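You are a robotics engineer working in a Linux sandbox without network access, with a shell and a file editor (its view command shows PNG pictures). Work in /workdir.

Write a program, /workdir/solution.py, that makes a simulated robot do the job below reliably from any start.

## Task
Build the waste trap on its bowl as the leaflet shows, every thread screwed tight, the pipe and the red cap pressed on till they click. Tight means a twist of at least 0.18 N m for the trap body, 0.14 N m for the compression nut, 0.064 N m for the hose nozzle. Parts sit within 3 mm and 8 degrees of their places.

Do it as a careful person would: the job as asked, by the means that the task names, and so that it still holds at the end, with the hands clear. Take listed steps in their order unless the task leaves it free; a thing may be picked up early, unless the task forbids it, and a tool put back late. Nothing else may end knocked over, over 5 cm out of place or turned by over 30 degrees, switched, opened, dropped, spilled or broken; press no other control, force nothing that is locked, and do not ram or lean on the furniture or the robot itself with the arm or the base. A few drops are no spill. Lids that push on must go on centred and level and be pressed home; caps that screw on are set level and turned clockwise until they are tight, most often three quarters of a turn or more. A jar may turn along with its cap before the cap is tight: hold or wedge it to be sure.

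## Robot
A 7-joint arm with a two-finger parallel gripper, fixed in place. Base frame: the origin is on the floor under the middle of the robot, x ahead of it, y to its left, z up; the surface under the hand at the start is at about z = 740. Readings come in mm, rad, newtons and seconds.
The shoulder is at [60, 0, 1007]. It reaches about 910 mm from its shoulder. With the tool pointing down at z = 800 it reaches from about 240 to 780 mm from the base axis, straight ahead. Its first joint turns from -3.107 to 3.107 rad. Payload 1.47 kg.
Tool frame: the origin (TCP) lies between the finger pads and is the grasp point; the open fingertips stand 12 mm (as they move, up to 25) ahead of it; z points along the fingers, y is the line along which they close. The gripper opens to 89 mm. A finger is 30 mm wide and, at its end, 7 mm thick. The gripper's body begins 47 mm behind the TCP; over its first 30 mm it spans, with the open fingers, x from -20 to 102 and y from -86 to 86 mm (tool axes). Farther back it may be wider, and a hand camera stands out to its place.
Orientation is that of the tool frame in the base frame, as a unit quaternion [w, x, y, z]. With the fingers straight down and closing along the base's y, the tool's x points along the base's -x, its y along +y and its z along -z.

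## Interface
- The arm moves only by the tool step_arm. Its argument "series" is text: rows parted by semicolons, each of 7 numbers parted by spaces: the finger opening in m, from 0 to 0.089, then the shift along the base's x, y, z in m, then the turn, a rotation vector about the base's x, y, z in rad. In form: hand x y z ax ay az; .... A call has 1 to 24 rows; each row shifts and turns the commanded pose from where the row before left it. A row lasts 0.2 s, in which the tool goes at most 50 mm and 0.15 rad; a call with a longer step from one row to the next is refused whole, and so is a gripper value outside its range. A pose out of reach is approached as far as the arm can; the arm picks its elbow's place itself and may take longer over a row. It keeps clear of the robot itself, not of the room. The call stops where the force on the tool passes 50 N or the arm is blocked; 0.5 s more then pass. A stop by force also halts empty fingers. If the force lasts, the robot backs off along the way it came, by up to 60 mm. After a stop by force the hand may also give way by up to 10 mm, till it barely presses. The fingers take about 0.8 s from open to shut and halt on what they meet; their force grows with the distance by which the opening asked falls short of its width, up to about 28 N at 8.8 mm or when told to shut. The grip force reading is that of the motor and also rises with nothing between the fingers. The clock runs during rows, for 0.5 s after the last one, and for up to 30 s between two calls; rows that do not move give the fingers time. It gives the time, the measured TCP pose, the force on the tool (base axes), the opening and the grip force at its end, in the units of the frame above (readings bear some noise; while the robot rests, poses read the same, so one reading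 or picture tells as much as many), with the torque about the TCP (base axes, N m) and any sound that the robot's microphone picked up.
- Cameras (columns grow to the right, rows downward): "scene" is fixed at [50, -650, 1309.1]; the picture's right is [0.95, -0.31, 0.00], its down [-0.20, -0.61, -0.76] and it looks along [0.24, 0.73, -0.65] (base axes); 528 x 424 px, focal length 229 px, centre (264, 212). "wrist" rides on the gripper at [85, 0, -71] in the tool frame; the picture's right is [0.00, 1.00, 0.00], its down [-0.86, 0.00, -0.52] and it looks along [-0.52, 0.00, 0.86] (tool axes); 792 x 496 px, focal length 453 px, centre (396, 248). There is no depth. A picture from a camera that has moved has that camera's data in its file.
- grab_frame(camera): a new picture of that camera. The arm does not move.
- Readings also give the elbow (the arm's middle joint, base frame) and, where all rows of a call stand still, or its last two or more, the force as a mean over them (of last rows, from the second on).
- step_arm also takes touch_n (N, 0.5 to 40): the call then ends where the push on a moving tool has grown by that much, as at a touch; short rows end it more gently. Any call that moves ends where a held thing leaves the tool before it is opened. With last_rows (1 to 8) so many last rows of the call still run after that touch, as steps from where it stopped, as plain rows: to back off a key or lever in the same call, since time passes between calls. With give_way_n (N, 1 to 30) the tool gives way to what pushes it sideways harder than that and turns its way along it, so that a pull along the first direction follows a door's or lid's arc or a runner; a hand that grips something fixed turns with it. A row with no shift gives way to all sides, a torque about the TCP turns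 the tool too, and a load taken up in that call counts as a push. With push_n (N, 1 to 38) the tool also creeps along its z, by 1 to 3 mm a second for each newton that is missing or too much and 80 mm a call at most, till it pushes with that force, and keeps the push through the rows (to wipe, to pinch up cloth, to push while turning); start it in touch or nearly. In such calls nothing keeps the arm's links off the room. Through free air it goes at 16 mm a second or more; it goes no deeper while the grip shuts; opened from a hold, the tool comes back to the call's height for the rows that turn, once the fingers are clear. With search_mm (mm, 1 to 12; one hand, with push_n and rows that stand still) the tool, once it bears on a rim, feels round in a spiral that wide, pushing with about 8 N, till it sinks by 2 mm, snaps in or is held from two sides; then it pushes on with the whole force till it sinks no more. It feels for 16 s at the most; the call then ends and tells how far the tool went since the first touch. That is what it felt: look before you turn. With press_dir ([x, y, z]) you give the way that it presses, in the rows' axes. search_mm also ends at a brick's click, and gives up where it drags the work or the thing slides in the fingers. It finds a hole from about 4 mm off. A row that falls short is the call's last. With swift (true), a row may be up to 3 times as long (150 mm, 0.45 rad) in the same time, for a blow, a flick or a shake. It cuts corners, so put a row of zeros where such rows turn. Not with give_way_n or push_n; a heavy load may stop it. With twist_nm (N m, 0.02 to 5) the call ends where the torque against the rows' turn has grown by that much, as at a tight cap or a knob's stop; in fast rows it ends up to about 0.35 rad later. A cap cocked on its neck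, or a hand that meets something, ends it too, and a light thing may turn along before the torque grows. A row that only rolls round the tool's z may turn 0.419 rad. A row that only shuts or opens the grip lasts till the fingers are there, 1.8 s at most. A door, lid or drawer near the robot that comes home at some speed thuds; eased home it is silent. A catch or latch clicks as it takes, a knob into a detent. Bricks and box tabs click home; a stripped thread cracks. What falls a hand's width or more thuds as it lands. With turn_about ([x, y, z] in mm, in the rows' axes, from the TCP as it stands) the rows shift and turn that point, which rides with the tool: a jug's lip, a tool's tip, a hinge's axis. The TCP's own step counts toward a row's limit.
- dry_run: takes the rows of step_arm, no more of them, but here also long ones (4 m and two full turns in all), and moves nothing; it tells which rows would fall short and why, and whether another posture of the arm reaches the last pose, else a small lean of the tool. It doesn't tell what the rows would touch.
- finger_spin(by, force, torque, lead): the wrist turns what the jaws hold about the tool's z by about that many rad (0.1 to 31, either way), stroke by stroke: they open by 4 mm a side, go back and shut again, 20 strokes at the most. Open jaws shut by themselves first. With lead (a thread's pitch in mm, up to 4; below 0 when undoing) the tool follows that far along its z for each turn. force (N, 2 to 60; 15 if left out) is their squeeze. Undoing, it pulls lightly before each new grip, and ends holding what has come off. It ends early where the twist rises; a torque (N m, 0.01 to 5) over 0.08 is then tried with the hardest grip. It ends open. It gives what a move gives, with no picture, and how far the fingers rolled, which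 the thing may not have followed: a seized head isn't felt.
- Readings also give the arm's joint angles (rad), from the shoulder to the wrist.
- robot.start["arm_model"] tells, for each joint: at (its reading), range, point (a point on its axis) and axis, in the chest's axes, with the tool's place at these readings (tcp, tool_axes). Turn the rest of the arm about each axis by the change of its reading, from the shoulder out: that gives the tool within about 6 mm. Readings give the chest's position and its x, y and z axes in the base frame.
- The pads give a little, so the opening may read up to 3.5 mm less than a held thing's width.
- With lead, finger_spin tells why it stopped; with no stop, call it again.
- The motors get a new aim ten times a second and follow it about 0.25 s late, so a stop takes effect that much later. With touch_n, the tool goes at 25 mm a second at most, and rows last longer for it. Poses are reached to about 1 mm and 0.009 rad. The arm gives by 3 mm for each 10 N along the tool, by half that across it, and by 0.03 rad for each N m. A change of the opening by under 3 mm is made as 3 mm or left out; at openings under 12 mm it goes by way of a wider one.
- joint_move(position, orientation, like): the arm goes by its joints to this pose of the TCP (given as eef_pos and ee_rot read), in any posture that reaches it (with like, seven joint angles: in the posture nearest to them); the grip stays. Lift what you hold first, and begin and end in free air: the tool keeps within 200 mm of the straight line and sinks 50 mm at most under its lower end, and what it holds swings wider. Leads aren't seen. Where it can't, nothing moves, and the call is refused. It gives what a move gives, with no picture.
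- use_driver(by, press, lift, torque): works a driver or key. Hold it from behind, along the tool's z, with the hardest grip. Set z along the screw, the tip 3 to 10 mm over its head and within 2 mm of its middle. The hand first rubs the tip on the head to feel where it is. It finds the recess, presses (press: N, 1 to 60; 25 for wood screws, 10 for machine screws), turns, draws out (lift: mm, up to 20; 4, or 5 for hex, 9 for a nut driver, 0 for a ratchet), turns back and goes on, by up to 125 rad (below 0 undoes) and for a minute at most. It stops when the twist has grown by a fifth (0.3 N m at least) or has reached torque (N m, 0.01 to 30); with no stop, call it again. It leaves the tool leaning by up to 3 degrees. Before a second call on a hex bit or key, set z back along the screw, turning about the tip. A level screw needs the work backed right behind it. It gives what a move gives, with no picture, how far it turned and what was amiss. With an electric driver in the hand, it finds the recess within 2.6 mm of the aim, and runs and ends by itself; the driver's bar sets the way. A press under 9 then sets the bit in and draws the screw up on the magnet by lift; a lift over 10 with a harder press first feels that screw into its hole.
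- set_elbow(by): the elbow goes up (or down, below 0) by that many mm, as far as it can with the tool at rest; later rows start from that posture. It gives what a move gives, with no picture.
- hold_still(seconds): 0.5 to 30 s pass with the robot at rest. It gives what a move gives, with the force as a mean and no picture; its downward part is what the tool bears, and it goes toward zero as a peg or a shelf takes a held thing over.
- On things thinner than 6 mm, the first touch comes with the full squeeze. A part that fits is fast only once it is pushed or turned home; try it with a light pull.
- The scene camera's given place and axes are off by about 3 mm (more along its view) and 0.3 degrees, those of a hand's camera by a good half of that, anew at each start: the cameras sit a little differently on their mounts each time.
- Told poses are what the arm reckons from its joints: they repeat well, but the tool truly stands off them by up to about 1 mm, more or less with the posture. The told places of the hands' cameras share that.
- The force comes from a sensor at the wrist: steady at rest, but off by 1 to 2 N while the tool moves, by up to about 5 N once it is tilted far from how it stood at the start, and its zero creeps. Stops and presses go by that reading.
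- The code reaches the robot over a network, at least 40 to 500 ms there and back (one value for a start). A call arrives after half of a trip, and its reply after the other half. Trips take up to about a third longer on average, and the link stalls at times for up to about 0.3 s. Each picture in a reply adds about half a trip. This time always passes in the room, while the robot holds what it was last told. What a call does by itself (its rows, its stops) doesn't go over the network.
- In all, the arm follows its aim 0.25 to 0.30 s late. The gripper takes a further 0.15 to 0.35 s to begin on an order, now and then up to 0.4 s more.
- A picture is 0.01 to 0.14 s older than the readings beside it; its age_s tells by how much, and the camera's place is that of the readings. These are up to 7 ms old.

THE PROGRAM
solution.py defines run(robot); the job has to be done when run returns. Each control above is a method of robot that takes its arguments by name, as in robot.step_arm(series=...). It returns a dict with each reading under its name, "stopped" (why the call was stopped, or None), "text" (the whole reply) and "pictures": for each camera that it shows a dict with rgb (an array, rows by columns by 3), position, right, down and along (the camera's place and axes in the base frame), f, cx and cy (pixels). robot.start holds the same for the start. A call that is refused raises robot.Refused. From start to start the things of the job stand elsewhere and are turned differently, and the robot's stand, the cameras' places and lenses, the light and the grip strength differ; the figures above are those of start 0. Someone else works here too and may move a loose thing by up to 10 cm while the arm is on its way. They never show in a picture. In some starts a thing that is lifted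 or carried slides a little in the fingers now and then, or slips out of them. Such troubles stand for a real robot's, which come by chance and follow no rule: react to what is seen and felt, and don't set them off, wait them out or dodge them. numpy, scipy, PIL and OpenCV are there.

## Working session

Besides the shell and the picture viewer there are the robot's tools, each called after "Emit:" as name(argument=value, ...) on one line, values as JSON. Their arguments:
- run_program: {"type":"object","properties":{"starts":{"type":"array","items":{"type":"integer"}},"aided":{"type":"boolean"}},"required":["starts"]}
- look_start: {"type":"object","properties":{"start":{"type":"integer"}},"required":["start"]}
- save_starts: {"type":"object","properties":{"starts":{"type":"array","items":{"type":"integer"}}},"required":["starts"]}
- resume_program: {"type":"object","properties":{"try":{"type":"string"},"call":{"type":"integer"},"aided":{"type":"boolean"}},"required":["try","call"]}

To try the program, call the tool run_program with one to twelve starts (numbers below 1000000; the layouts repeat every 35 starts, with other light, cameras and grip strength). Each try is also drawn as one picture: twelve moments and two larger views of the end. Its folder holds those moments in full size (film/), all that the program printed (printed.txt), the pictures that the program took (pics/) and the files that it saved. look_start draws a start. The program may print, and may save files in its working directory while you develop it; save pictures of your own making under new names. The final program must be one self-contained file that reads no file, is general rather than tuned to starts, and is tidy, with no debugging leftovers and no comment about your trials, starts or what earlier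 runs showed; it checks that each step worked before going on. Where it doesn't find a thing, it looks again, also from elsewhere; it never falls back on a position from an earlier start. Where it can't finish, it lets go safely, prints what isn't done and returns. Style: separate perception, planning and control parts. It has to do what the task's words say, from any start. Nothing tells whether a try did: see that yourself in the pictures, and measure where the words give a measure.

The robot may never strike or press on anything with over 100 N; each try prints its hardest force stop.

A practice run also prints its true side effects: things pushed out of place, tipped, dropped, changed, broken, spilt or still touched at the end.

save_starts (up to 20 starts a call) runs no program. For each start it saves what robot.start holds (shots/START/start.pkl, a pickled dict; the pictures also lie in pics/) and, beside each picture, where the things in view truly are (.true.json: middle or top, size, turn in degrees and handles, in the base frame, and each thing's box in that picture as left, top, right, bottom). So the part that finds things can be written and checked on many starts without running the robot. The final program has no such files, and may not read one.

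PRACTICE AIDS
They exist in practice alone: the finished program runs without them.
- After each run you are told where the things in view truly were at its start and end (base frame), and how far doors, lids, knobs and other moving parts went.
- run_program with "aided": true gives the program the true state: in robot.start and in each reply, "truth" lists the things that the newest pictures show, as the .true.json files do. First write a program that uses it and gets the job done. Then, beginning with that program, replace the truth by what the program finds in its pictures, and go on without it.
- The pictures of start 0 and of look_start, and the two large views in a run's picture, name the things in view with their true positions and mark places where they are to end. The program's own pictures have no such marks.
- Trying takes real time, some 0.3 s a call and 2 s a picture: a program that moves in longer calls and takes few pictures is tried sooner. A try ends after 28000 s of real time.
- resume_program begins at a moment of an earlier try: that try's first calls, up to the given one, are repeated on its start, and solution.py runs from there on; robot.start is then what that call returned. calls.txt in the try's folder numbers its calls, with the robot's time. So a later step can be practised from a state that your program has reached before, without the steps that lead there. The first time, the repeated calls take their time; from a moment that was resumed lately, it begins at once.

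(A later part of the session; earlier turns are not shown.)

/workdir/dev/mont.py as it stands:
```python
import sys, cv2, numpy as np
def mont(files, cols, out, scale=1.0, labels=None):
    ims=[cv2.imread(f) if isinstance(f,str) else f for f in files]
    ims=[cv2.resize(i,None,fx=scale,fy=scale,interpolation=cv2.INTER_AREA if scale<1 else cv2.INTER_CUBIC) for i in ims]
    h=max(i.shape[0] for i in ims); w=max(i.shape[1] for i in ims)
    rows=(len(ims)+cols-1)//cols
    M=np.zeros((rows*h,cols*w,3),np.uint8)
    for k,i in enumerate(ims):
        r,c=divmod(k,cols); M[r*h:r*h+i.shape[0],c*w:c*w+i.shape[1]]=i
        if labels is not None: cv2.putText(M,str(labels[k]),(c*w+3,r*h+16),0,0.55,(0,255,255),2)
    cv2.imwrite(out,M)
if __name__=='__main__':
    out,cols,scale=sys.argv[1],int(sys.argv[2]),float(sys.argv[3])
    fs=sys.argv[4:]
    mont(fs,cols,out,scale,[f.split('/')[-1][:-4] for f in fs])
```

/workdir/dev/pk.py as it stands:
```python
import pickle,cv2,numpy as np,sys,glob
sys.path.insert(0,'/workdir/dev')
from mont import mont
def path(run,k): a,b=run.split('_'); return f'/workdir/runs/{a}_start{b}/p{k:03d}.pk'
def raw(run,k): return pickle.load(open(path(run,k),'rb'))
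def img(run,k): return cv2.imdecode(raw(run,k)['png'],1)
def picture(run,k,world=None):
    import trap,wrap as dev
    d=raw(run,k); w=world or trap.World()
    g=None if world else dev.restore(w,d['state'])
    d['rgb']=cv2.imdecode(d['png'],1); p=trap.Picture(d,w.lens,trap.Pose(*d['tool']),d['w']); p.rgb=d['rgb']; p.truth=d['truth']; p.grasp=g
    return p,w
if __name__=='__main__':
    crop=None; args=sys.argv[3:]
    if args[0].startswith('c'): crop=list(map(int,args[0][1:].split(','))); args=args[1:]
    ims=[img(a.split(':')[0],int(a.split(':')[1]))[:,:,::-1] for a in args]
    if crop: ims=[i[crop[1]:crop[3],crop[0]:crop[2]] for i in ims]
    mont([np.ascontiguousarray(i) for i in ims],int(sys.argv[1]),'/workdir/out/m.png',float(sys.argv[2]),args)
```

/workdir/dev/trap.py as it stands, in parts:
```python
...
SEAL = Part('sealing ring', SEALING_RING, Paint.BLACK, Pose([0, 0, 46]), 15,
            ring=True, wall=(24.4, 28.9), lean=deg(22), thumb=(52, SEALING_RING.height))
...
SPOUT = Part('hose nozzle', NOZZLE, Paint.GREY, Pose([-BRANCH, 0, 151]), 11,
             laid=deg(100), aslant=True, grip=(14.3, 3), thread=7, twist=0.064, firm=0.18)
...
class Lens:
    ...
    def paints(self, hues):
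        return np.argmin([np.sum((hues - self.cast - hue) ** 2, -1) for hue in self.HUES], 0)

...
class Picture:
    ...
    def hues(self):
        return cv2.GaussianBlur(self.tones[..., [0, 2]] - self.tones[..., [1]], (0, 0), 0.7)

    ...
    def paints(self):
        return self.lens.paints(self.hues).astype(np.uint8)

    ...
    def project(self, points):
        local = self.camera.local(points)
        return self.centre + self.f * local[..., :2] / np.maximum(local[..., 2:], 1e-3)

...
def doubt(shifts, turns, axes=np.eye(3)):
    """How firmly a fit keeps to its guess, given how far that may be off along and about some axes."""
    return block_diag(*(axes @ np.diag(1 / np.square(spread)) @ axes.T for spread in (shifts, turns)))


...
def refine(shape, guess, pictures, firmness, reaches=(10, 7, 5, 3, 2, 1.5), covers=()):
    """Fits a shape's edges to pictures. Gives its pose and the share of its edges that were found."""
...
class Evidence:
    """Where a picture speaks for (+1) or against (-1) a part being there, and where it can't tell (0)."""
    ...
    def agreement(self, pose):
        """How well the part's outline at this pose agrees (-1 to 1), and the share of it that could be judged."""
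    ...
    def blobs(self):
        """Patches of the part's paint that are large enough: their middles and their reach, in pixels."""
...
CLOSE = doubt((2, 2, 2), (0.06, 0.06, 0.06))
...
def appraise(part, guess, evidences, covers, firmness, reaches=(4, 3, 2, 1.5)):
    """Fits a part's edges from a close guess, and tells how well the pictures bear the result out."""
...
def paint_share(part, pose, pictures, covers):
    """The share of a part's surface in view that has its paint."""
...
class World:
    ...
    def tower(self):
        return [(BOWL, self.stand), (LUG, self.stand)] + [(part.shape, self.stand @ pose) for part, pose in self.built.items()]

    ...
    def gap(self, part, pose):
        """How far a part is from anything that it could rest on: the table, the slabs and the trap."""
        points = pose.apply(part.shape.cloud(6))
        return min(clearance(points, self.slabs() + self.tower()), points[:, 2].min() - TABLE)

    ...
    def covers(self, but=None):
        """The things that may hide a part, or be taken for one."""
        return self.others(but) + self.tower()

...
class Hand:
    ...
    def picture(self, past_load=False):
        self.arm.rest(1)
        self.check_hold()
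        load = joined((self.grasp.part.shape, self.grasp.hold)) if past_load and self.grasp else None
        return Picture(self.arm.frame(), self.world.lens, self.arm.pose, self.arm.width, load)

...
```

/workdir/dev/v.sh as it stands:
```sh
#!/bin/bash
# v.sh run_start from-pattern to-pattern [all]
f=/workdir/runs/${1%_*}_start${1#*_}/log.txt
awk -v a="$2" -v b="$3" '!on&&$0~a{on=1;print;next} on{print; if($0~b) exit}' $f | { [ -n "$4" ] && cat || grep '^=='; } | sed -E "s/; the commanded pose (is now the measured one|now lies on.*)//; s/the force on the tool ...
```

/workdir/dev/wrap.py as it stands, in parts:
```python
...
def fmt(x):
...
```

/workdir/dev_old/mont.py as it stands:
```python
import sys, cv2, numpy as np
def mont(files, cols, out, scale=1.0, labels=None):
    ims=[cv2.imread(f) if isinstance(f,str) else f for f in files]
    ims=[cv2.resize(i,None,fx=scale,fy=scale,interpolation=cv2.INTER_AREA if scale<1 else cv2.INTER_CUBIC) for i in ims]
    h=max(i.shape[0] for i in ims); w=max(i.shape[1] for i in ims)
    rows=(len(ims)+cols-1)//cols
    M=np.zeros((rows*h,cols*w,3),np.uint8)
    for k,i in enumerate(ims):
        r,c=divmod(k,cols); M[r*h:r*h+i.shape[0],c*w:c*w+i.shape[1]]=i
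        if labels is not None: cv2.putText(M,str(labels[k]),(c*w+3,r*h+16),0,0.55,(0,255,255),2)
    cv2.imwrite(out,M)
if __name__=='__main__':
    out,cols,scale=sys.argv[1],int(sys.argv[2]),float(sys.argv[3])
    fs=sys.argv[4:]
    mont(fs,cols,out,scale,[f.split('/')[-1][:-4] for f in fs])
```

View /workdir/out/m.png

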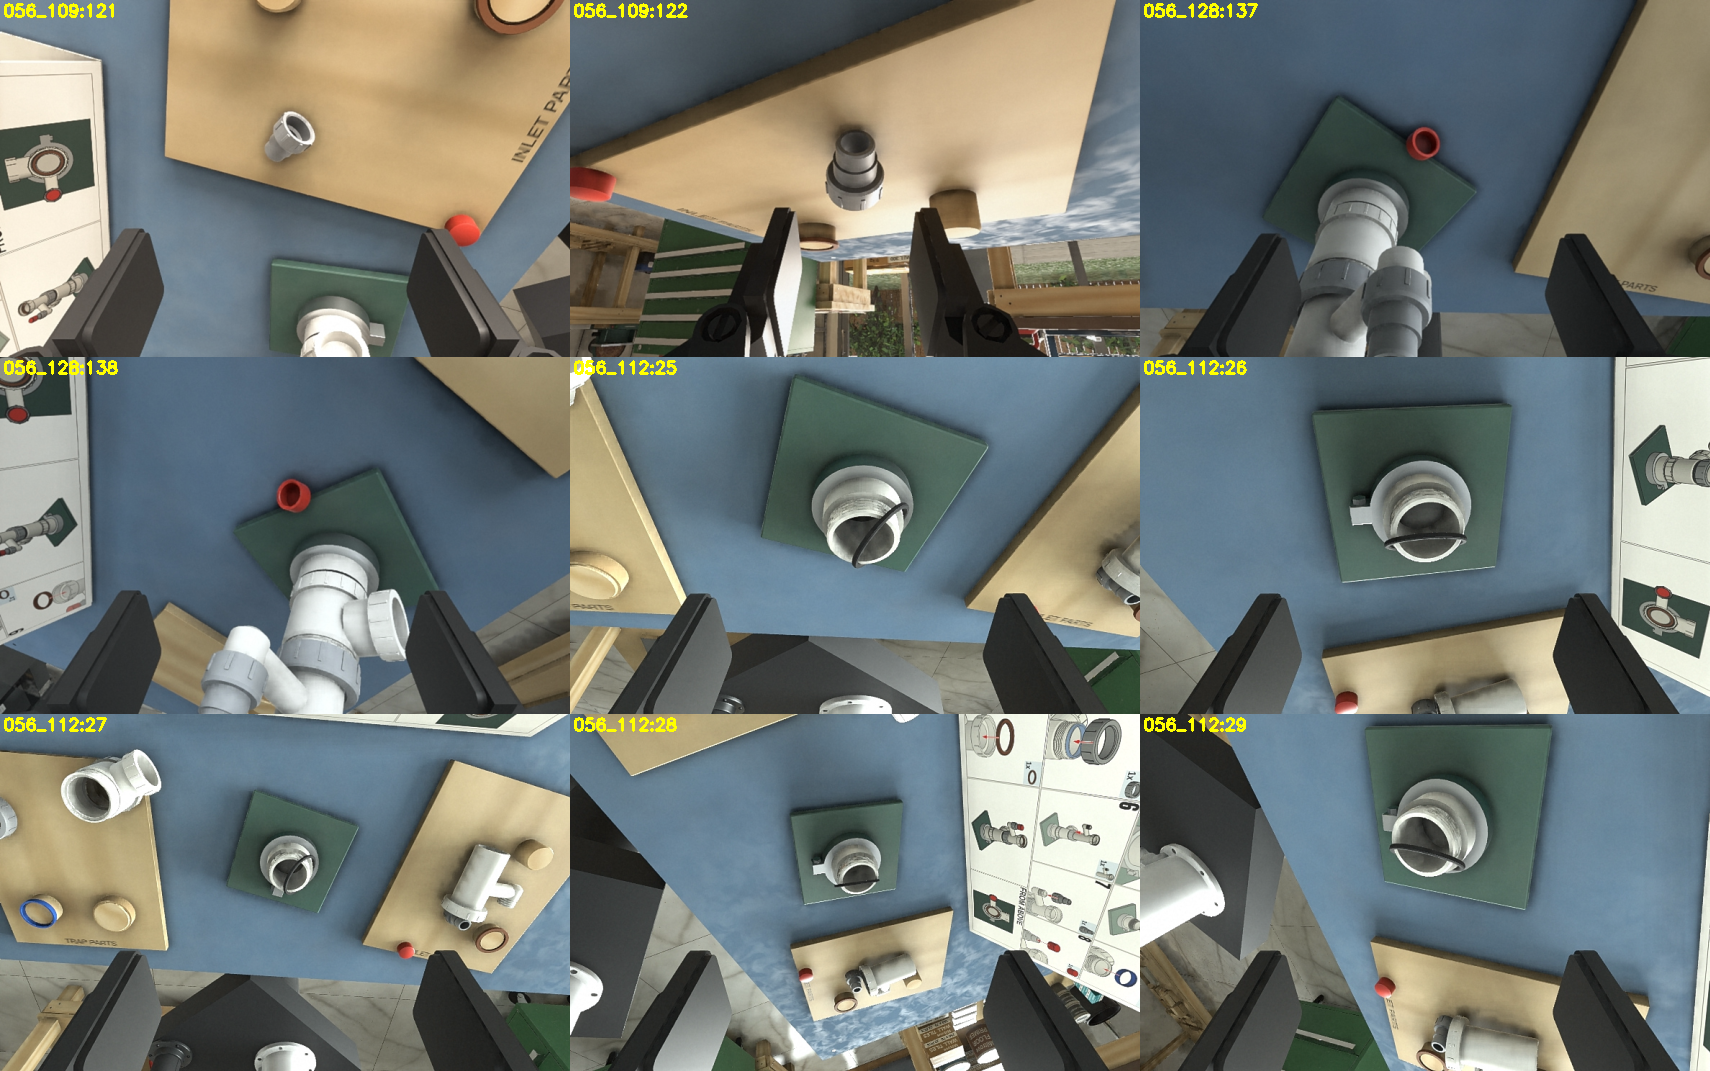

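```bash
cd /workdir && cat /tmp/t7.py; cat /tmp/t12.py; cat /tmp/mc.py; sed -n 288,322p dev/src/40_plan.py
```

```text
import sys,pickle; sys.path.insert(0,'/workdir/dev')
import wrap as dev, time
from pk import picture
from trap import *
for run,ks,part in (('053_1',(19,20),SEAL),('053_1',(21,22),SEAL),('053_1',(17,18),SEAL),('053_4',(17,18),SEAL),('053_4',(19,20),SEAL),('053_4',range(21,32),SEAL),('044_19',(18,19),SEAL),('044_19',(20,21),SEAL),('044_19',(46,47),SEAL),('044_24',(75,76),GASKET),('044_24',(71,72),GASKET)):
    p,w=picture(run,ks[0]); P=[p]+[picture(run,k,w)[0] for k in ks[1:]]
    t0=time.time(); s=search(part,P,w); t=P[-1].truth[part.name]
    print(run,ks,dev.fmt(s),s and s.pose.apply(part.shape.middle),t['centre'],t['tilt'],f'{time.time()-t0:.1f}s')
    if s:
        pl=Planner(Chain(pickle.load(open(f'/workdir/shots/{run[4:]}/start.pkl','rb'))),w); w.loose[part]=s.pose
        T=pl.transfer(part,s.pose,pl.chain.solve(Pose.stack([P[-1].tool]))[0][0]); print('  ',dev.fmt(T),T and dev.fmt(T.grasp.tool(s.pose)))
import sys,pickle,re,glob,os; sys.path.insert(0,'/workdir/dev')
import wrap as dev, time
from pk import picture,raw,path
from trap import *
by={p.name:p for p in PARTS}; half=int(sys.argv[1]); n=bad=0; tt=0
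runs=[d for d in sorted(glob.glob('/workdir/runs/0*_start*')) if int(d.split('/')[-1][:3])>=40 and os.path.exists(d+'/log.txt')][half::2]
for d in runs:
    run=d.split('/')[-1].replace('start',''); seen=set()
    for l in open(d+'/log.txt'):
        m=re.search(r'search\((sealing ring|flat washer|compression washer) \[pic(\d+) pic(\d+)( pic)?.*-> (.*) true@0:\[(.*?)\] t(\d+)',l)
        if not m: continue
        part=by[m[1]]; k=int(m[2]); ks=list(range(k,k+11)) if m[4] else [k,k+1]
        if (part,len(ks)) in seen and m[5]!='None': continue
        seen.add((part,len(ks)))
        if not os.path.exists(path(run,ks[-1]+1)): continue
        try: p,w=picture(run,ks[-1]+1 if m[4] else k)
        except Exception as e: continue
        w.perched.pop(part,None)
        if m[4]: w.loose.pop(part,None)
        P=[picture(run,k,w)[0] for k in ks]
        t0=time.time(); s=search(part,P,w); tt+=time.time()-t0; true=np.array(eval(m[6])); n+=1
        err=s and np.linalg.norm(s.pose.apply(part.shape.middle)-true); te=s and abs(np.degrees(s.pose.tilt)-min(int(m[7]),180-int(m[7])))
        if s is None or err>3 or te>6: bad+=1; print(run,ks[0],len(ks),part.name,dev.fmt(s),true,m[7],'| was',m[5][:70],flush=True)
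print(n,bad,tt/n)
"""Monte Carlo of the planner: random resting poses of a part near the trap or anywhere"""
import sys,glob,pickle; sys.path.insert(0,'/workdir/dev')
import wrap as dev, time
from trap import *
def world(run,k):
    w=World(); dev.restore(w,pickle.load(open(f"/workdir/runs/{run.replace('_','_start')}/ck{k}.pk",'rb'))[2])
    return w,Chain(pickle.load(open(f"/workdir/shots/{run.split('_')[1]}/start.pkl",'rb')))
def rested(part,tilt,az,roll,xy,w):
    R=yawed(az)@pitched(tilt)@yawed(roll); P=Pose([*xy,800]-R@part.shape.middle,R); pts=P.apply(part.shape.cloud(6))
    return P.shifted(np.max(w.floor(pts)-pts[:,2])*UP)
def settle(part,pose,w):
    if abs(pose.axis[2])>.5 or part not in(SPOUT,PLUG): return pose
    return rested(part,deg(104 if part is SPOUT else 90),bearing(pose.axis),0,pose.apply(part.shape.middle)[:2],w)
def chain_of(pl,part):
    w,ch,o=pl.world,pl.chain,''
    for k in range(5):
        v=pl.views(w.loose[part].apply(part.shape.middle),250,part)
        if not v: return o+' NOVIEW'
        pose=w.loose[part]; t=pl.transfer(part,pose,v[-1][1])
        if t is None:
            st=pl.shove(part,pose,v[-1][1])
            if st is None: return o+' FAIL'
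            o+=f' shove({np.degrees(angle_between(st[0].axis,-UP)):.0f},{np.linalg.norm(st[1]):.0f})'
            P=pose.shifted(st[1]); pts=P.apply(part.shape.cloud(6)); w.loose[part]=P.shifted(np.max(w.floor(pts)-pts[:,2])*UP); continue
        a=t.grasp.tool(pose); end=t.rest if t.rest is not None else pl.over_seat(t.grasp); b=t.grasp.tool(end)
        tl=lambda T: np.degrees(angle_between(T.axis,-UP))*np.sign(T.R[2,0]+1e-3)
        o+=f" {np.degrees(pose.tilt):.0f}>{'T' if t.rest is None else round(np.degrees(end.tilt))}({tl(a):.0f},{tl(b):.0f})"
        del w.loose[part]
        A,B=a.shifted(pl.way_up(t.grasp,pose)),b.shifted((30 if t.rest is not None else part.mouth+HOVER)*UP)
        qa=ch.solve(Pose.stack([A]),ch.solve(Pose.stack([a.backed(50)]))[0][0])[0][0]; qb=ch.solve(Pose.stack([B]))[0][0]
        if pl.low_way(A,qa,B,qb,t.grasp) is None: o+='HIGH'+('' if pl.route(qa,qb,t.grasp.width,t.grasp) else ' NOROUTE')
        if t.rest is None: return o
        w.loose[part]=settle(part,t.rest,w)
    return o+' LOOP'
TILTS={1:[0,180,90,90],3:[0,180,0,180,90],4:[84],5:[104,104,104,0,180],6:[90,180,0]}
if __name__=='__main__':
    k,n,where=int(sys.argv[1]),int(sys.argv[2]),sys.argv[3]; part=PARTS[k]; rng=np.random.default_rng(int(sys.argv[4]) if len(sys.argv)>4 else 0)
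    runs=[d.split('/')[-2].replace('start','') for d in sorted(glob.glob(f'/workdir/runs/0[34][47]_start*/ck{max(k,1)}.pk'))]
    for i in range(n):
        run=runs[rng.integers(len(runs))]; w,ch=world(run,max(k,1)); w.built.pop(part,None); pl=Planner(ch,w); t0=time.time(); home=w.loose.get(part,w.stand.shifted([200,0,0])); w.left={}
        if where!='home':
          for _ in range(1000):
            xy=(w.stand.p+rng.uniform(40,110)*heading(rng.uniform(0,6.3)) if where=='near' else home.p+rng.uniform(0,1)*(w.stand.p-home.p)+rng.normal(0,40,3))[:2]
            P=rested(part,deg(rng.choice(TILTS.get(k,[0]))),rng.uniform(0,6.3),rng.choice([-1,1])*deg(100) if part.keyed else 0,xy,w); pts=P.apply(part.shape.cloud(6))
            low=pts[pts[:,2]<pts[:,2].min()+13]
            if clearance(pts,w.obstacles(part))>0 and np.ptp(w.floor(low))==0 and inside_by(w.outline,P.p[None])[0]>20: break
          w.loose[part]=P
        P=w.loose[part]; m=P.apply(part.shape.middle)
        print(run,w.stand.local(m)[:2].round(0),f'r{flat_distance(m,ch.shoulder):.0f}',chain_of(pl,part),f'{time.time()-t0:.0f}s',flush=True)
    # ---- views

    @staticmethod
    def camera_poses(target, rays, ups, distance, aside=0.0):
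        """Tool poses from which the camera sees the target along rays, a little over the picture's middle and so far aside."""
        right = unit(np.cross(rays, ups))
        axes = np.stack([right, np.cross(rays, right), rays], -1) @ pitched(aside) @ turn(deg(-6) * X)
        return Pose(target - distance * rays, axes) @ CAMERA.inverse()

    def sweep(self, again):
        """Views of the whole table: outward on the way there, inward on the way back."""
        views = []
        for angles, radius, slant, distance in ((range(-45, 106, 25), 690, 19, 560), (range(90, -31, -40), 390, -12, 470)):
            for out in heading(deg(np.array(angles) + 12 * again)):
                target = self.chain.shoulder * [1, 1, 0] + (radius + 40 * again) * out + TABLE * UP
                ray = np.sin(deg(slant)) * out - np.cos(deg(slant)) * UP
                views.append(self.camera_poses(target, ray, out, distance))
        return Pose.stack(views)

    def views(self, target, distance, but=None, laden=False):
        """Two postures from which a point shows from well apart. A laden hand looks past its load, to the left and the right."""
        world, out = self.world, self.outward(target)
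        rays = np.array([np.sin(slant) * heading(bearing(out) + angle) - np.cos(slant) * UP
                         for slant in deg([12, 24, 36]) for angle in deg(np.arange(0, 360, 30))])
        rays = np.tile(rays, (3, 1))
        ups = np.repeat(heading(bearing(out) + deg([0, 70, -70])), len(rays) // 3, 0)
        eyes, around, hidden = target - distance * rays, target + 30 * heading(deg([0, 90, 180, 270])), 0
        for point in (target, *around):
            for shape, pose in world.covers(but):
                beyond = point + (point - eyes) * (point[2] - TABLE - 4) / (eyes[:, 2:] - point[2])
                if flat_distance(pose.p, target) > 5:
                    hidden += shape.hides(pose.local(beyond), pose.local(eyes))
        options = []
        for aside in deg([-25, 25] if laden else [0]):
            tools = self.camera_poses(target, rays, ups, distance, aside)
```

```bash
cd /workdir && W=200 dev/v.sh 056_106 "INJECT" "==== trap" | head -70;  W=200 dev/v.sh 056_109 "find_loose -> " "==== trap" | head -90
```

```text
= INJECT
= hover SETBACK it has left the fingers
= set_on SETBACK it has left the fingers
= recover() #63 t=127
= find_loose(sealing ring) #65 t=130
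= search(sealing ring [pic17 pic18]) -> S(<[438.8 350.9 751.8] t2.0 y1.4> o0.67 s0.57 m1.14) mid[438.9 351. 753.8] true@0:[438.0, 351.0, 754.0] t0 y-102.0 z[752.0, 756.0]
= find_loose -> <[438.8 350.9 751.8] t2.0 y1.4> 
= transfer() -> T(G(w10/15 <[0. -23.6 25.6] t180.0 y30.0>) rest None) 
= pick(G(w10/15 <[0. -23.6 25.6] t180.0 y30.0>)) #76 t=142
= recheck(sealing ring pic19) -> <[439.2 351.1 752.5] t0.9 y1.4> mid[439.4 351.1 754.5] true@0:[438.0, 351.0, 754.0] t0 y-102.0 z[752.0, 756.0]
= close_on() -> None 
= read_hold() -> <[0.3 -24.2 21.6] t178.9 y30.1> true@0:[463.0, 308.0, 784.0] t0 y-103.0 z[782.0, 786.0]
= set_on() #88 t=167
= hover() #88 t=167
= carry() -> True 
= read_hold() -> <[0.4 -23.9 21.6] t178.9 y30.1> true@0:[403.0, 408.0, 824.0] t1 y-88.0 z[821.0, 827.0]
= track_stand() -> True <[403.3 407.2 738.9] t0.0 y-148.6>true@0:[403.0, 407.0, 770.0] t0 y-148.0 z[740.0, 801.0]
= hover -> <[403.3 407.2 784.9] t0.0 y16.4> 
= touch_down() -> 3.67 
= hover() #94 t=182
= carry() -> True 
= read_hold() -> <[0.4 -24.3 21.6] t178.9 y30.1> true@0:[402.0, 407.0, 823.0] t2 y-88.0 z[820.0, 826.0]
= track_stand() -> True <[403. 407.4 738.9] t0.0 y-148.6>true@0:[403.0, 407.0, 770.0] t0 y-148.0 z[740.0, 801.0]
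= hover -> <[403. 407.4 784.9] t0.0 y16.4> 
= touch_down() -> 3.61 
= hover() #101 t=192
= carry() -> True 
= read_hold() -> <[0.4 -24.3 21.6] t178.8 y30.1> true@0:[402.0, 407.0, 824.0] t2 y-88.0 z[821.0, 826.0]
= track_stand() -> True <[403.1 407.5 738.7] t0.0 y-148.6>true@0:[403.0, 407.0, 770.0] t0 y-148.0 z[740.0, 801.0]
= hover -> <[403.1 407.5 784.7] t0.0 y16.4> 
= touch_down() -> 3.74 
= set_on SETBACK it does not go on
= recover() #108 t=203
= put_down(<[535.4 428.2 740. ] t0.0 y9.9>) #108 t=203
= carry() -> True 
= read_hold() -> <[0.3 -24.4 22.4] t178.0 y30.1> true@0:[534.0, 428.0, 771.0] t2 y-94.0 z[768.0, 774.0]
= touch_down() -> -7.1 
= find_loose(sealing ring) #119 t=226
= search(sealing ring [pic25 pic26]) -> S(<[535.6 427.8 740.1] t0.0 y4.7> o0.68 s0.57 m1.37) mid[535.7 427.8 742.1] true@0:[535.0, 428.0, 742.0] t0 y-95.0 z[740.0, 744.0]
= find_loose -> <[535.6 427.8 740.1] t0.0 y4.7> 
= transfer() -> T(G(w10/15 <[0. -23.6 25.6] t180.0 y30.0>) rest None) 
= pick(G(w10/15 <[0. -23.6 25.6] t180.0 y30.0>)) #128 t=235
= recheck(sealing ring pic27) -> <[536.1 428.1 740.6] t0.0 y4.7> mid[536.3 428.1 742.6] true@0:[535.0, 428.0, 742.0] t0 y-95.0 z[740.0, 744.0]
= close_on() -> None 
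= read_hold() -> <[0.5 -24.5 24.6] t178.2 y30.0> true@0:[535.0, 429.0, 768.0] t1 y-98.0 z[765.0, 770.0]
= set_on() #140 t=257
= hover() #140 t=257
= carry() -> True 
= read_hold() -> <[0.9 -24.8 25.1] t177.3 y30.0> true@0:[402.0, 407.0, 823.0] t2 y-87.0 z[820.0, 826.0]
= track_stand() -> True <[403.3 407.9 738.9] t0.0 y-148.5>true@0:[403.0, 407.0, 770.0] t0 y-148.0 z[740.0, 801.0]
= hover -> <[403.3 407.9 784.9] t0.0 y16.5> 
= touch_down() -> -0.135 
= press_home(sealing ring) #151 t=280
= track_stand() -> True <[403.4 407.6 740. ] t0.0 y-148.5>true@0:[403.0, 407.0, 770.0] t0 y-148.0 z[740.0, 801.0]
= touch_down() -> -0.023 
= thumb(sealing ring 12 [0.7 -0.7 0. ]) -> [0 -0.023] 
= inspect(sealing ring) #159 t=292
= track_stand() -> True <[403.5 407.7 740.1] t0.0 y-148.6>true@0:[403.0, 407.0, 770.0] t0 y-148.0 z[740.0, 801.0]
= read_on_trap() -> S(<[404.1 406.9 786.1] t1.9 y-148.6> o0.63 s0.53 m0.90) mid[404. 406.9 788.1] true@0:[404.0, 406.0, 788.0] t0 y-87.0 z[786.0, 790.0]
= inspect -> <[404.1 406.9 786.1] t1.9 y-148.6> 
= ======== trap body call 166 cpu 70
= find_loose -> <[94.5 558.8 766. ] t0.0 y5.8> 
= transfer() -> T(G(w10/15 <[0. 21.2 34.8] t158.0 y58.1>) rest None) 
= pick(G(w10/15 <[0. 21.2 34.8] t158.0 y58.1>)) #44 t=86
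= recheck(sealing ring pic14) -> <[94.4 559.2 766.4] t0.0 y5.8> mid[94.5 559.2 768.4] true@0:[94.0, 559.0, 768.0] t0 y-40.0 z[766.0, 770.0]
= close_on() -> None 
= pick SETBACK it has left the fingers
= recover() #55 t=107
= find_loose(sealing ring) #57 t=109
= search(washer [pic15 pic16]) -> S(<[14.4 620.5 766.8] t0.0 y4.8> o0.93 s0.54 m1.57) mid[14.4 620.5 770.3] true@0:[14.0, 621.0, 769.0] t0 y-42.0 z[766.0, 773.0]
= search(sealing ring [pic15 pic16]) -> S(<[92.7 547.2 764.7] t25.5 y3.5> o0.56 s0.53 m0.98) mid[93.3 546.5 766.5] true@0:[93.0, 546.0, 766.0] t26 y-56.0 z[750.0, 781.0]
= find_loose -> <[92.7 547.2 764.7] t25.5 y3.5> 
= transfer() -> T(G(w10/15 <[0. 23.1 29.4] t169.0 y29.5>) rest None) 
= pick(G(w10/15 <[0. 23.1 29.4] t169.0 y29.5>)) #68 t=123
= recheck(sealing ring pic17) -> <[93.3 547.4 765.5] t25.0 y3.3> mid[93.8 546.6 767.3] true@0:[93.0, 546.0, 766.0] t26 y-56.0 z[750.0, 781.0]
= close_on() -> None 
= read_hold() -> <[0.8 24.1 26.2] t169.8 y29.4> true@0:[93.0, 547.0, 791.0] t24 y-55.0 z[777.0, 806.0]
= set_on() #78 t=141
= hover() #78 t=141
= carry() -> True 
= read_hold() -> <[1.1 24. 25.3] t169.7 y29.4> true@0:[271.0, 393.0, 824.0] t2 y2.0 z[821.0, 827.0]
= track_stand() -> True <[270.3 395.1 740.3] t0.0 y-121.7>true@0:[270.0, 395.0, 770.0] t0 y-122.0 z[740.0, 801.0]
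= INJECT
= hover SETBACK it has left the fingers
= set_on SETBACK it has left the fingers
= recover() #85 t=161
= inspect(sealing ring) #87 t=164
= track_stand() -> True <[270.4 394.5 739.4] t0.0 y-121.7>true@0:[270.0, 395.0, 770.0] t0 y-122.0 z[740.0, 801.0]
= read_on_trap() -> None true@0:[247.0, 424.0, 778.0] t64 y29.0 z[741.0, 815.0]
= find_loose(sealing ring) #96 t=174
= search(sealing ring [pic22 pic23]) -> S(<[248.7 422.6 777.1] t64.7 y20.5> o0.71 s0.44 m0.96) mid[247.6 423.9 778.1] true@0:[247.0, 424.0, 778.0] t64 y29.0 z[741.0, 815.0]
= find_loose -> <[248.7 422.6 777.1] t64.7 y20.5> 
= transfer() -> T(G(w10/15 <[0. 23.6 25.6] t180.0 y-45.0>) rest None) 
= pick(G(w10/15 <[0. 23.6 25.6] t180.0 y-45.0>)) #106 t=186
= recheck(sealing ring pic24) -> <[249.2 422.7 778. ] t62.8 y19.2> mid[248. 424. 779.] true@0:[247.0, 424.0, 778.0] t64 y29.0 z[741.0, 815.0]
= close_on() -> None 
= read_hold() -> <[1. 23.7 19.3] t178.5 y-44.8> true@0:[246.0, 473.0, 809.0] t63 y27.0 z[772.0, 846.0]
= set_on() #119 t=211
= hover() #119 t=211
= carry() -> True 
= read_hold() -> <[0.3 24.6 20.5] t179.4 y-44.8> true@0:[270.0, 392.0, 822.0] t1 y114.0 z[820.0, 824.0]
= track_stand() -> True <[270.4 394.6 739.5] t0.0 y-121.7>true@0:[270.0, 395.0, 770.0] t0 y-122.0 z[740.0, 801.0]
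= hover -> <[270.4 394.6 785.5] t0.0 y103.3> 
= touch_down() -> 3.86 
= hover() #127 t=229
= carry() -> True 
= read_hold() -> <[0. 24.8 21. ] t179.2 y-44.8> true@0:[270.0, 393.0, 823.0] t1 y114.0 z[821.0, 826.0]
= track_stand() -> True <[270.4 394.6 739.4] t0.0 y-121.7>true@0:[270.0, 395.0, 770.0] t0 y-122.0 z[740.0, 801.0]
= hover -> <[270.4 394.6 785.4] t0.0 y103.3> 
= touch_down() -> 3.34 
= hover() #134 t=239
= carry() -> True 
= read_hold() -> <[0.2 24.7 20.9] t179.3 y-44.8> true@0:[270.0, 394.0, 823.0] t1 y114.0 z[821.0, 826.0]
= track_stand() -> True <[270.4 394.7 739.6] t0.0 y-121.7>true@0:[270.0, 395.0, 770.0] t0 y-122.0 z[740.0, 801.0]
= hover -> <[270.4 394.7 785.6] t0.0 y103.3> 
= touch_down() -> 3.37 
= set_on SETBACK it does not go on
= recover() #141 t=249
= put_down(<[304.1 547.8 740. ] t0.0 y104.8>) #141 t=249
= carry() -> True 
= read_hold() -> <[0.1 24.7 20.9] t178.9 y-44.8> true@0:[303.0, 546.0, 771.0] t1 y116.0 z[768.0, 773.0]
= touch_down() -> -6.11 
= find_loose(sealing ring) #152 t=272
= search(sealing ring [pic30 pic31]) -> S(<[303.1 546.9 740. ] t0.0 y101.2> o0.71 s0.53 m1.33) mid[303.1 547. 742. ] true@0:[303.0, 547.0, 742.0] t0 y113.0 z[740.0, 744.0]
= find_loose -> <[303.1 546.9 740. ] t0.0 y101.2> 
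= transfer() -> T(G(w10/15 <[0. 23.6 25.6] t180.0 y-30.0>) rest None) 
= pick(G(w10/15 <[0. 23.6 25.6] t180.0 y-30.0>)) #161 t=281
= recheck(sealing ring pic32) -> <[303. 547.5 740.4] t0.0 y101.2> mid[302.9 547.6 742.4] true@0:[303.0, 547.0, 742.0] t0 y113.0 z[740.0, 744.0]
= close_on() -> None 
= read_hold() -> <[0.6 24. 24.9] t177.7 y-30.0> true@0:[303.0, 547.0, 767.0] t0 y113.0 z[765.0, 768.0]
= set_on() #173 t=301
= hover() #173 t=301
= carry() -> True 
= read_hold() -> <[1. 24.1 24.8] t178.5 y-30.0> true@0:[270.0, 394.0, 824.0] t2 y100.0 z[821.0, 828.0]
= track_stand() -> True <[270.5 394.9 739.2] t0.0 y-121.7>true@0:[270.0, 395.0, 770.0] t0 y-122.0 z[740.0, 801.0]
= hover -> <[270.5 394.9 785.2] t0.0 y88.3> 
= touch_down() -> 0.095 
= press_home(sealing ring) #184 t=324
= track_stand() -> True <[270.4 394.6 739.2] t0.0 y-121.7>true@0:[270.0, 395.0, 770.0] t0 y-122.0 z[740.0, 801.0]
= touch_down() -> 0.0492 
= thumb(sealing ring 12 [0.9 -0.5 0. ]) -> [0 0.0492] 
= inspect(sealing ring) #192 t=335
= track_stand() -> True <[270.4 394.5 739.6] t0.0 y-121.7>true@0:[270.0, 395.0, 770.0] t0 y-122.0 z[740.0, 801.0]
= read_on_trap() -> S(<[270.6 394.9 786.2] t2.9 y-121.7> o0.46 s0.48 m0.70) mid[270.6 394.8 788.2] true@0:[271.0, 395.0, 788.0] t0 y104.0 z[786.0, 790.0]
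= inspect -> <[270.6 394.9 786.2] t2.9 y-121.7> 
= ======== trap body call 199 cpu 57
```

```bash
cd /workdir && cat > /tmp/t16.py <<'EOF'
import sys,pickle; sys.path.insert(0,'/workdir/dev')
import wrap as dev, time, trap, cv2
from pk import picture
from mont import mont
from trap import *
run='056_112'; ims=[]
p,w=picture(run,29); true=w.loose[SEAL]
for k in (25,29,31,57):
    p,w=picture(run,k); w.perched.pop(SEAL,None); P=[p,picture(run,k+1,w)[0]]
    E=[Evidence(q,SEAL,w) for q in P]
    s=appraise(SEAL,true,E,w.covers(SEAL),CLOSE); print(k,dev.fmt(s),[np.round(e.agreement(s.pose),2) for e in E],w.gap(SEAL,s.pose), [len(e.blobs()) for e in E], round(paint_share(SEAL,s.pose,P,w.tower()),2))
    for e in E:
        c=e.picture.project(true.p).astype(int); sl=np.s_[max(c[1]-90,0):max(c[1]-90,0)+180,c[0]-90:c[0]+90]
        ims+=[e.picture.rgb[sl][...,::-1].copy(),np.dstack([(e.signs[sl]*127+128).astype(np.uint8)]*3)]
mont(ims,8,'/workdir/out/m.png',1.2,[str(i) for i in range(len(ims))])
p,w=picture('056_109',122); pose=w.loose[SPOUT]; e=Evidence(p,SPOUT,w)
pose,sh=refine(SPOUT.shape,pose,[p],doubt((1.5, 1.5, 1), (0.02,) * 3),(8,6,4,3,2,1.5),w.covers(SPOUT)); print(sh,e.agreement(pose),paint_share(SPOUT,pose,[p],[]))
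c=p.project(pose.p).astype(int); print(p.hues[c[1]-20,c[0]+80],w.lens.cast,np.bincount(p.paints[c[1]-60:c[1]+20,c[0]-90:c[0]+90].ravel()))
EOF
python3 /tmp/t16.py
```

```text
25 S(<[365.8 339.5 789.8] t51.4 y6.1> o0.34 s0.57 m0.65) [array([0.2, 0.7], dtype=float32), array([0.4, 0.8], dtype=float32)] -1.2244207721907543 [2, 2] 0.43
29 S(<[365.6 340.  790.1] t52.6 y6.6> o0.26 s0.53 m0.58) [array([0.3, 0.7], dtype=float32), array([0.2, 0.7], dtype=float32)] -2.201122996483889 [2, 2] 0.43
31 S(<[365.5 340.  789.8] t53.4 y7.2> o0.39 s0.63 m0.81) [array([0.4, 0.8], dtype=float32), array([0.4, 0.9], dtype=float32)] -2.3495757557703776 [3, 2] 0.51
57 S(<[365.9 339.3 789.9] t51.4 y6.2> o0.43 s0.54 m0.74) [array([0.5, 0.8], dtype=float32), array([0.3, 0.6], dtype=float32)] -0.7249600069569517 [2, 1] 0.44
0.6641317186584027 (np.float32(0.30645362), np.float32(0.9654771)) 0.933206106870229
[ 0.1 -0.2] [ 0. -0.] [    0  4127 10273]
```

View /workdir/out/m.png

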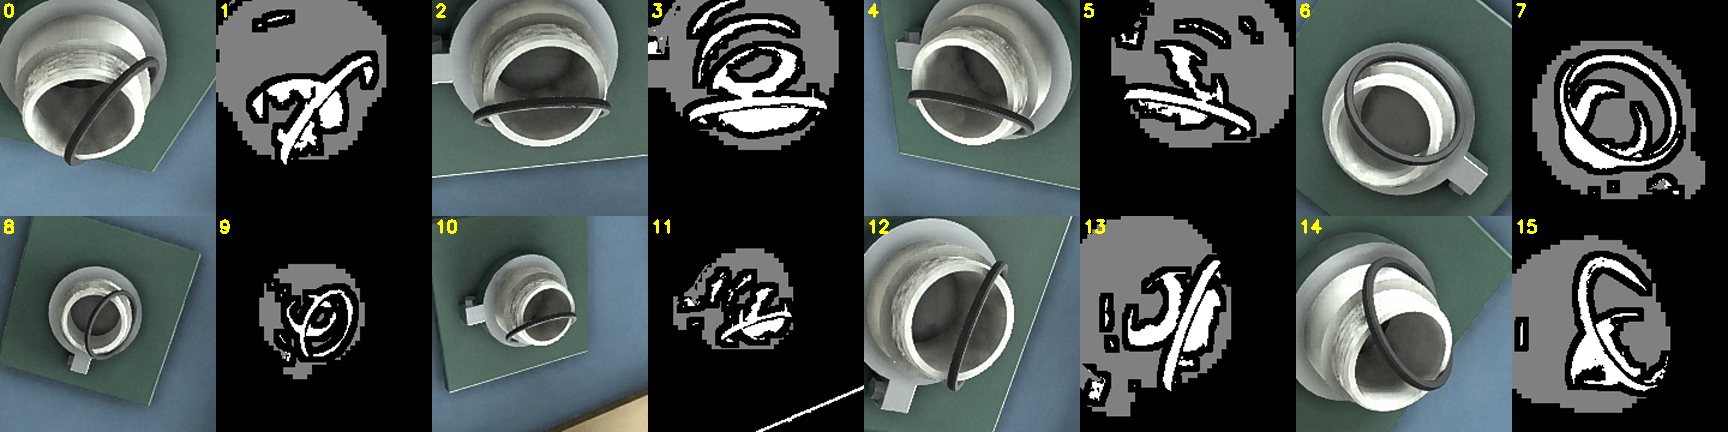

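```bash
cd /workdir && W=220 dev/v.sh 056_112 "^#86" "^#99" 1; for r in 055_84 055_85 055_99 054_73; do echo $r; W=200 dev/v.sh $r "hover ->" "==== trap" | grep -E "search|read_on|SETB|transfer|touch_down"; done; grep -h "search(sealing ring" runs/05[3-6]_*/log.txt | grep -v "t0 y" | sed -E 's/.*true@0://' | awk '{print $4}' | sort | uniq -c
```

```text
#86 joint p=[357.2 384.1 949.9] tl=27.9 j7=1.25 F=[0.1 0. 0.1] w=15.1/15 ff=0.1 
#87 joint p=[357.7 384.4 873.8] tl=28.0 j7=1.29 F=[0. -0.2 -0.2] w=15.1/15 ff=0.0 
#88 step_1 p=[357.2 384.3 873.4] tl=27.8 j7=1.29 F=[0.2 0.1 0.3] w=15.1/15 ff=0.1 
= recheck(sealing ring pic21) -> <[361.9 364.8 790.3] t49.8 y0.8> mid[362.1 366.4 791.6] true@0:[362.0, 366.0, 791.0] t51 y-51.0 z[759.0, 823.0]
#90 step_9 tn6 p=[358.9 366.9 835.1] tl=28.2 j7=1.29 F=[0.3 0. 0.6] w=15.1/15 ff=0.0 
#91 step_15 tn1.5 p=[357.9 361.6 830.2] tl=28.2 j7=1.29 F=[0.5 -0.3 0.5] w=15.1/15 ff=0.0 ['row 13: touch']
#92 step_1 p=[357.8 361.8 830.4] tl=28.1 j7=1.30 F=[0.3 -0.2 0.4] w=7.5/4 ff=23.3 
= close_on() -> None 
#93 step_7 p=[358.6 362.2 855.4] tl=28.1 j7=1.28 F=[0.2 0. 0.2] w=7.5/4 ff=22.5 
#94 step_1 p=[358.7 362.2 855.1] tl=28.2 j7=1.28 F=[0.2 -0. 0.2] w=7.5/4 ff=22.7 
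= read_hold() -> <[0.9 -21.8 33.2] t157.4 y-14.2> true@0:[363.0, 366.0, 816.0] t51 y-51.0 z[784.0, 848.0]
= set_on() #95 t=183
= hover() #95 t=183
#96 step_24 tn8 p=[382.6 346.2 866.4] tl=20.1 j7=0.16 F=[0.6 -0.3 -0.1] w=3.9/4 ff=0.1 ['row 17: the held thing left the tool; the commanded pose is']
#97 step_4 p=[382.5 346.2 866.4] tl=20.2 j7=0.16 F=[0.4 -0.3 -0.1] w=3.9/4 ff=0.1 
= carry SETBACK it has left the fingers
= hover SETBACK it has left the fingers
= set_on SETBACK it has left the fingers
= recover() #97 t=190
#98 step_4 p=[385.9 348.8 877.6] tl=20.1 j7=0.16 F=[0.8 -0.1 -0.2] w=3.9/4 ff=0.0 
#99 step_2 p=[393. 354.5 904.3] tl=20.2 j7=0.16 F=[0.6 -0.2 0. ] w=3.9/4 ff=0.0 
055_84
= touch_down SETBACK it has left the fingers
= set_on SETBACK it has left the fingers
= read_on_trap() -> S(<[300.1 327.1 787.3] t3.9 y-33.9> o0.62 s0.47 m0.84) mid[300.3 327.2 789.3] true@0:[300.0, 327.0, 788.0] t0 y-79.0 z[786.0, 790.0]
= touch_down() -> -0.417 
= read_on_trap() -> S(<[300.3 327.1 786.6] t4.1 y-48.8> o0.64 s0.49 m0.88) mid[300.4 327.1 788.6] true@0:[300.0, 327.0, 788.0] t0 y-79.0 z[786.0, 790.0]
055_85
= touch_down SETBACK it has left the fingers
= set_on SETBACK it has left the fingers
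= read_on_trap() -> S(<[390.5 446.3 785.4] t2.8 y-14.3> o0.64 s0.50 m0.88) mid[390.7 446.4 787.4] true@0:[391.0, 446.0, 788.0] t0 y-31.0 z[786.0, 790.0]
= touch_down() -> -0.8 
= read_on_trap() -> S(<[390.7 446.3 785.8] t2.7 y60.8> o0.64 s0.48 m0.86) mid[390.8 446.5 787.8] true@0:[391.0, 446.0, 788.0] t0 y-31.0 z[786.0, 790.0]
055_99
= touch_down SETBACK it has left the fingers
= set_on SETBACK it has left the fingers
= read_on_trap() -> S(<[310.4 354.7 792.1] t1.5 y-32.2> o0.49 s0.41 m0.64) mid[310.5 354.6 794.1] true@0:[309.0, 355.0, 796.0] t12 y-78.0 z[786.0, 806.0]
= touch_down() -> 9.45 
= touch_down() -> 12.4 
= read_on_trap() -> S(<[309.6 355.4 785.9] t2.8 y-152.1> o0.60 s0.52 m0.87) mid[309.5 355.3 787.9] true@0:[309.0, 355.0, 788.0] t0 y-75.0 z[786.0, 790.0]
054_73
= touch_down() -> -0.469 
= touch_down() -> -0.195 
= read_on_trap() -> S(<[377.3 473.3 785.1] t4.0 y138.4> o0.63 s0.53 m0.90) mid[377.1 473.6 787.1] true@0:[377.0, 473.0, 788.0] t0 y-31.0 z[786.0, 790.0]
      1 t18
      1 t21
      3 t24
      3 t25
      1 t26
      1 t39
     13 t51
     15 t52
      1 t56
      1 t58
     10 t59
      1 t64
      1 t67
      5 t70
```

```bash
cd /workdir; ls; ls dev dev/src; wc -l dev/src/*
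```

```text
data
dev
dev_old
out
pics
runs
shots
solution.py
start0
dev:
__pycache__
build.py
crop.py
data.py
ed.py
fallback_046.py
geo.py
lg.sh
meas.py
meas2.py
mont.py
ov.py
par.sh
pk.py
sh.py
smoke.py
sol_dev.py
sol_inject.py
src
src_v1
src_v2
src_v3
src_v4
src_v5
src_v6
src_v7
sum.py
trap.py
truth.py
tw.py
v.sh
viz.py
wrap.py
xlib.py
yw.py

dev/src:
00_head.py
10_shapes.py
15_kit.py
20_vision.py
24_layout.py
26_parts.py
28_world.py
30_chain.py
40_plan.py
50_control.py
60_job.py
   135 dev/src/00_head.py
   223 dev/src/10_shapes.py
    79 dev/src/15_kit.py
   212 dev/src/20_vision.py
   105 dev/src/24_layout.py
   314 dev/src/26_parts.py
   188 dev/src/28_world.py
    91 dev/src/30_chain.py
   562 dev/src/40_plan.py
   357 dev/src/50_control.py
   408 dev/src/60_job.py
  2674 total
```

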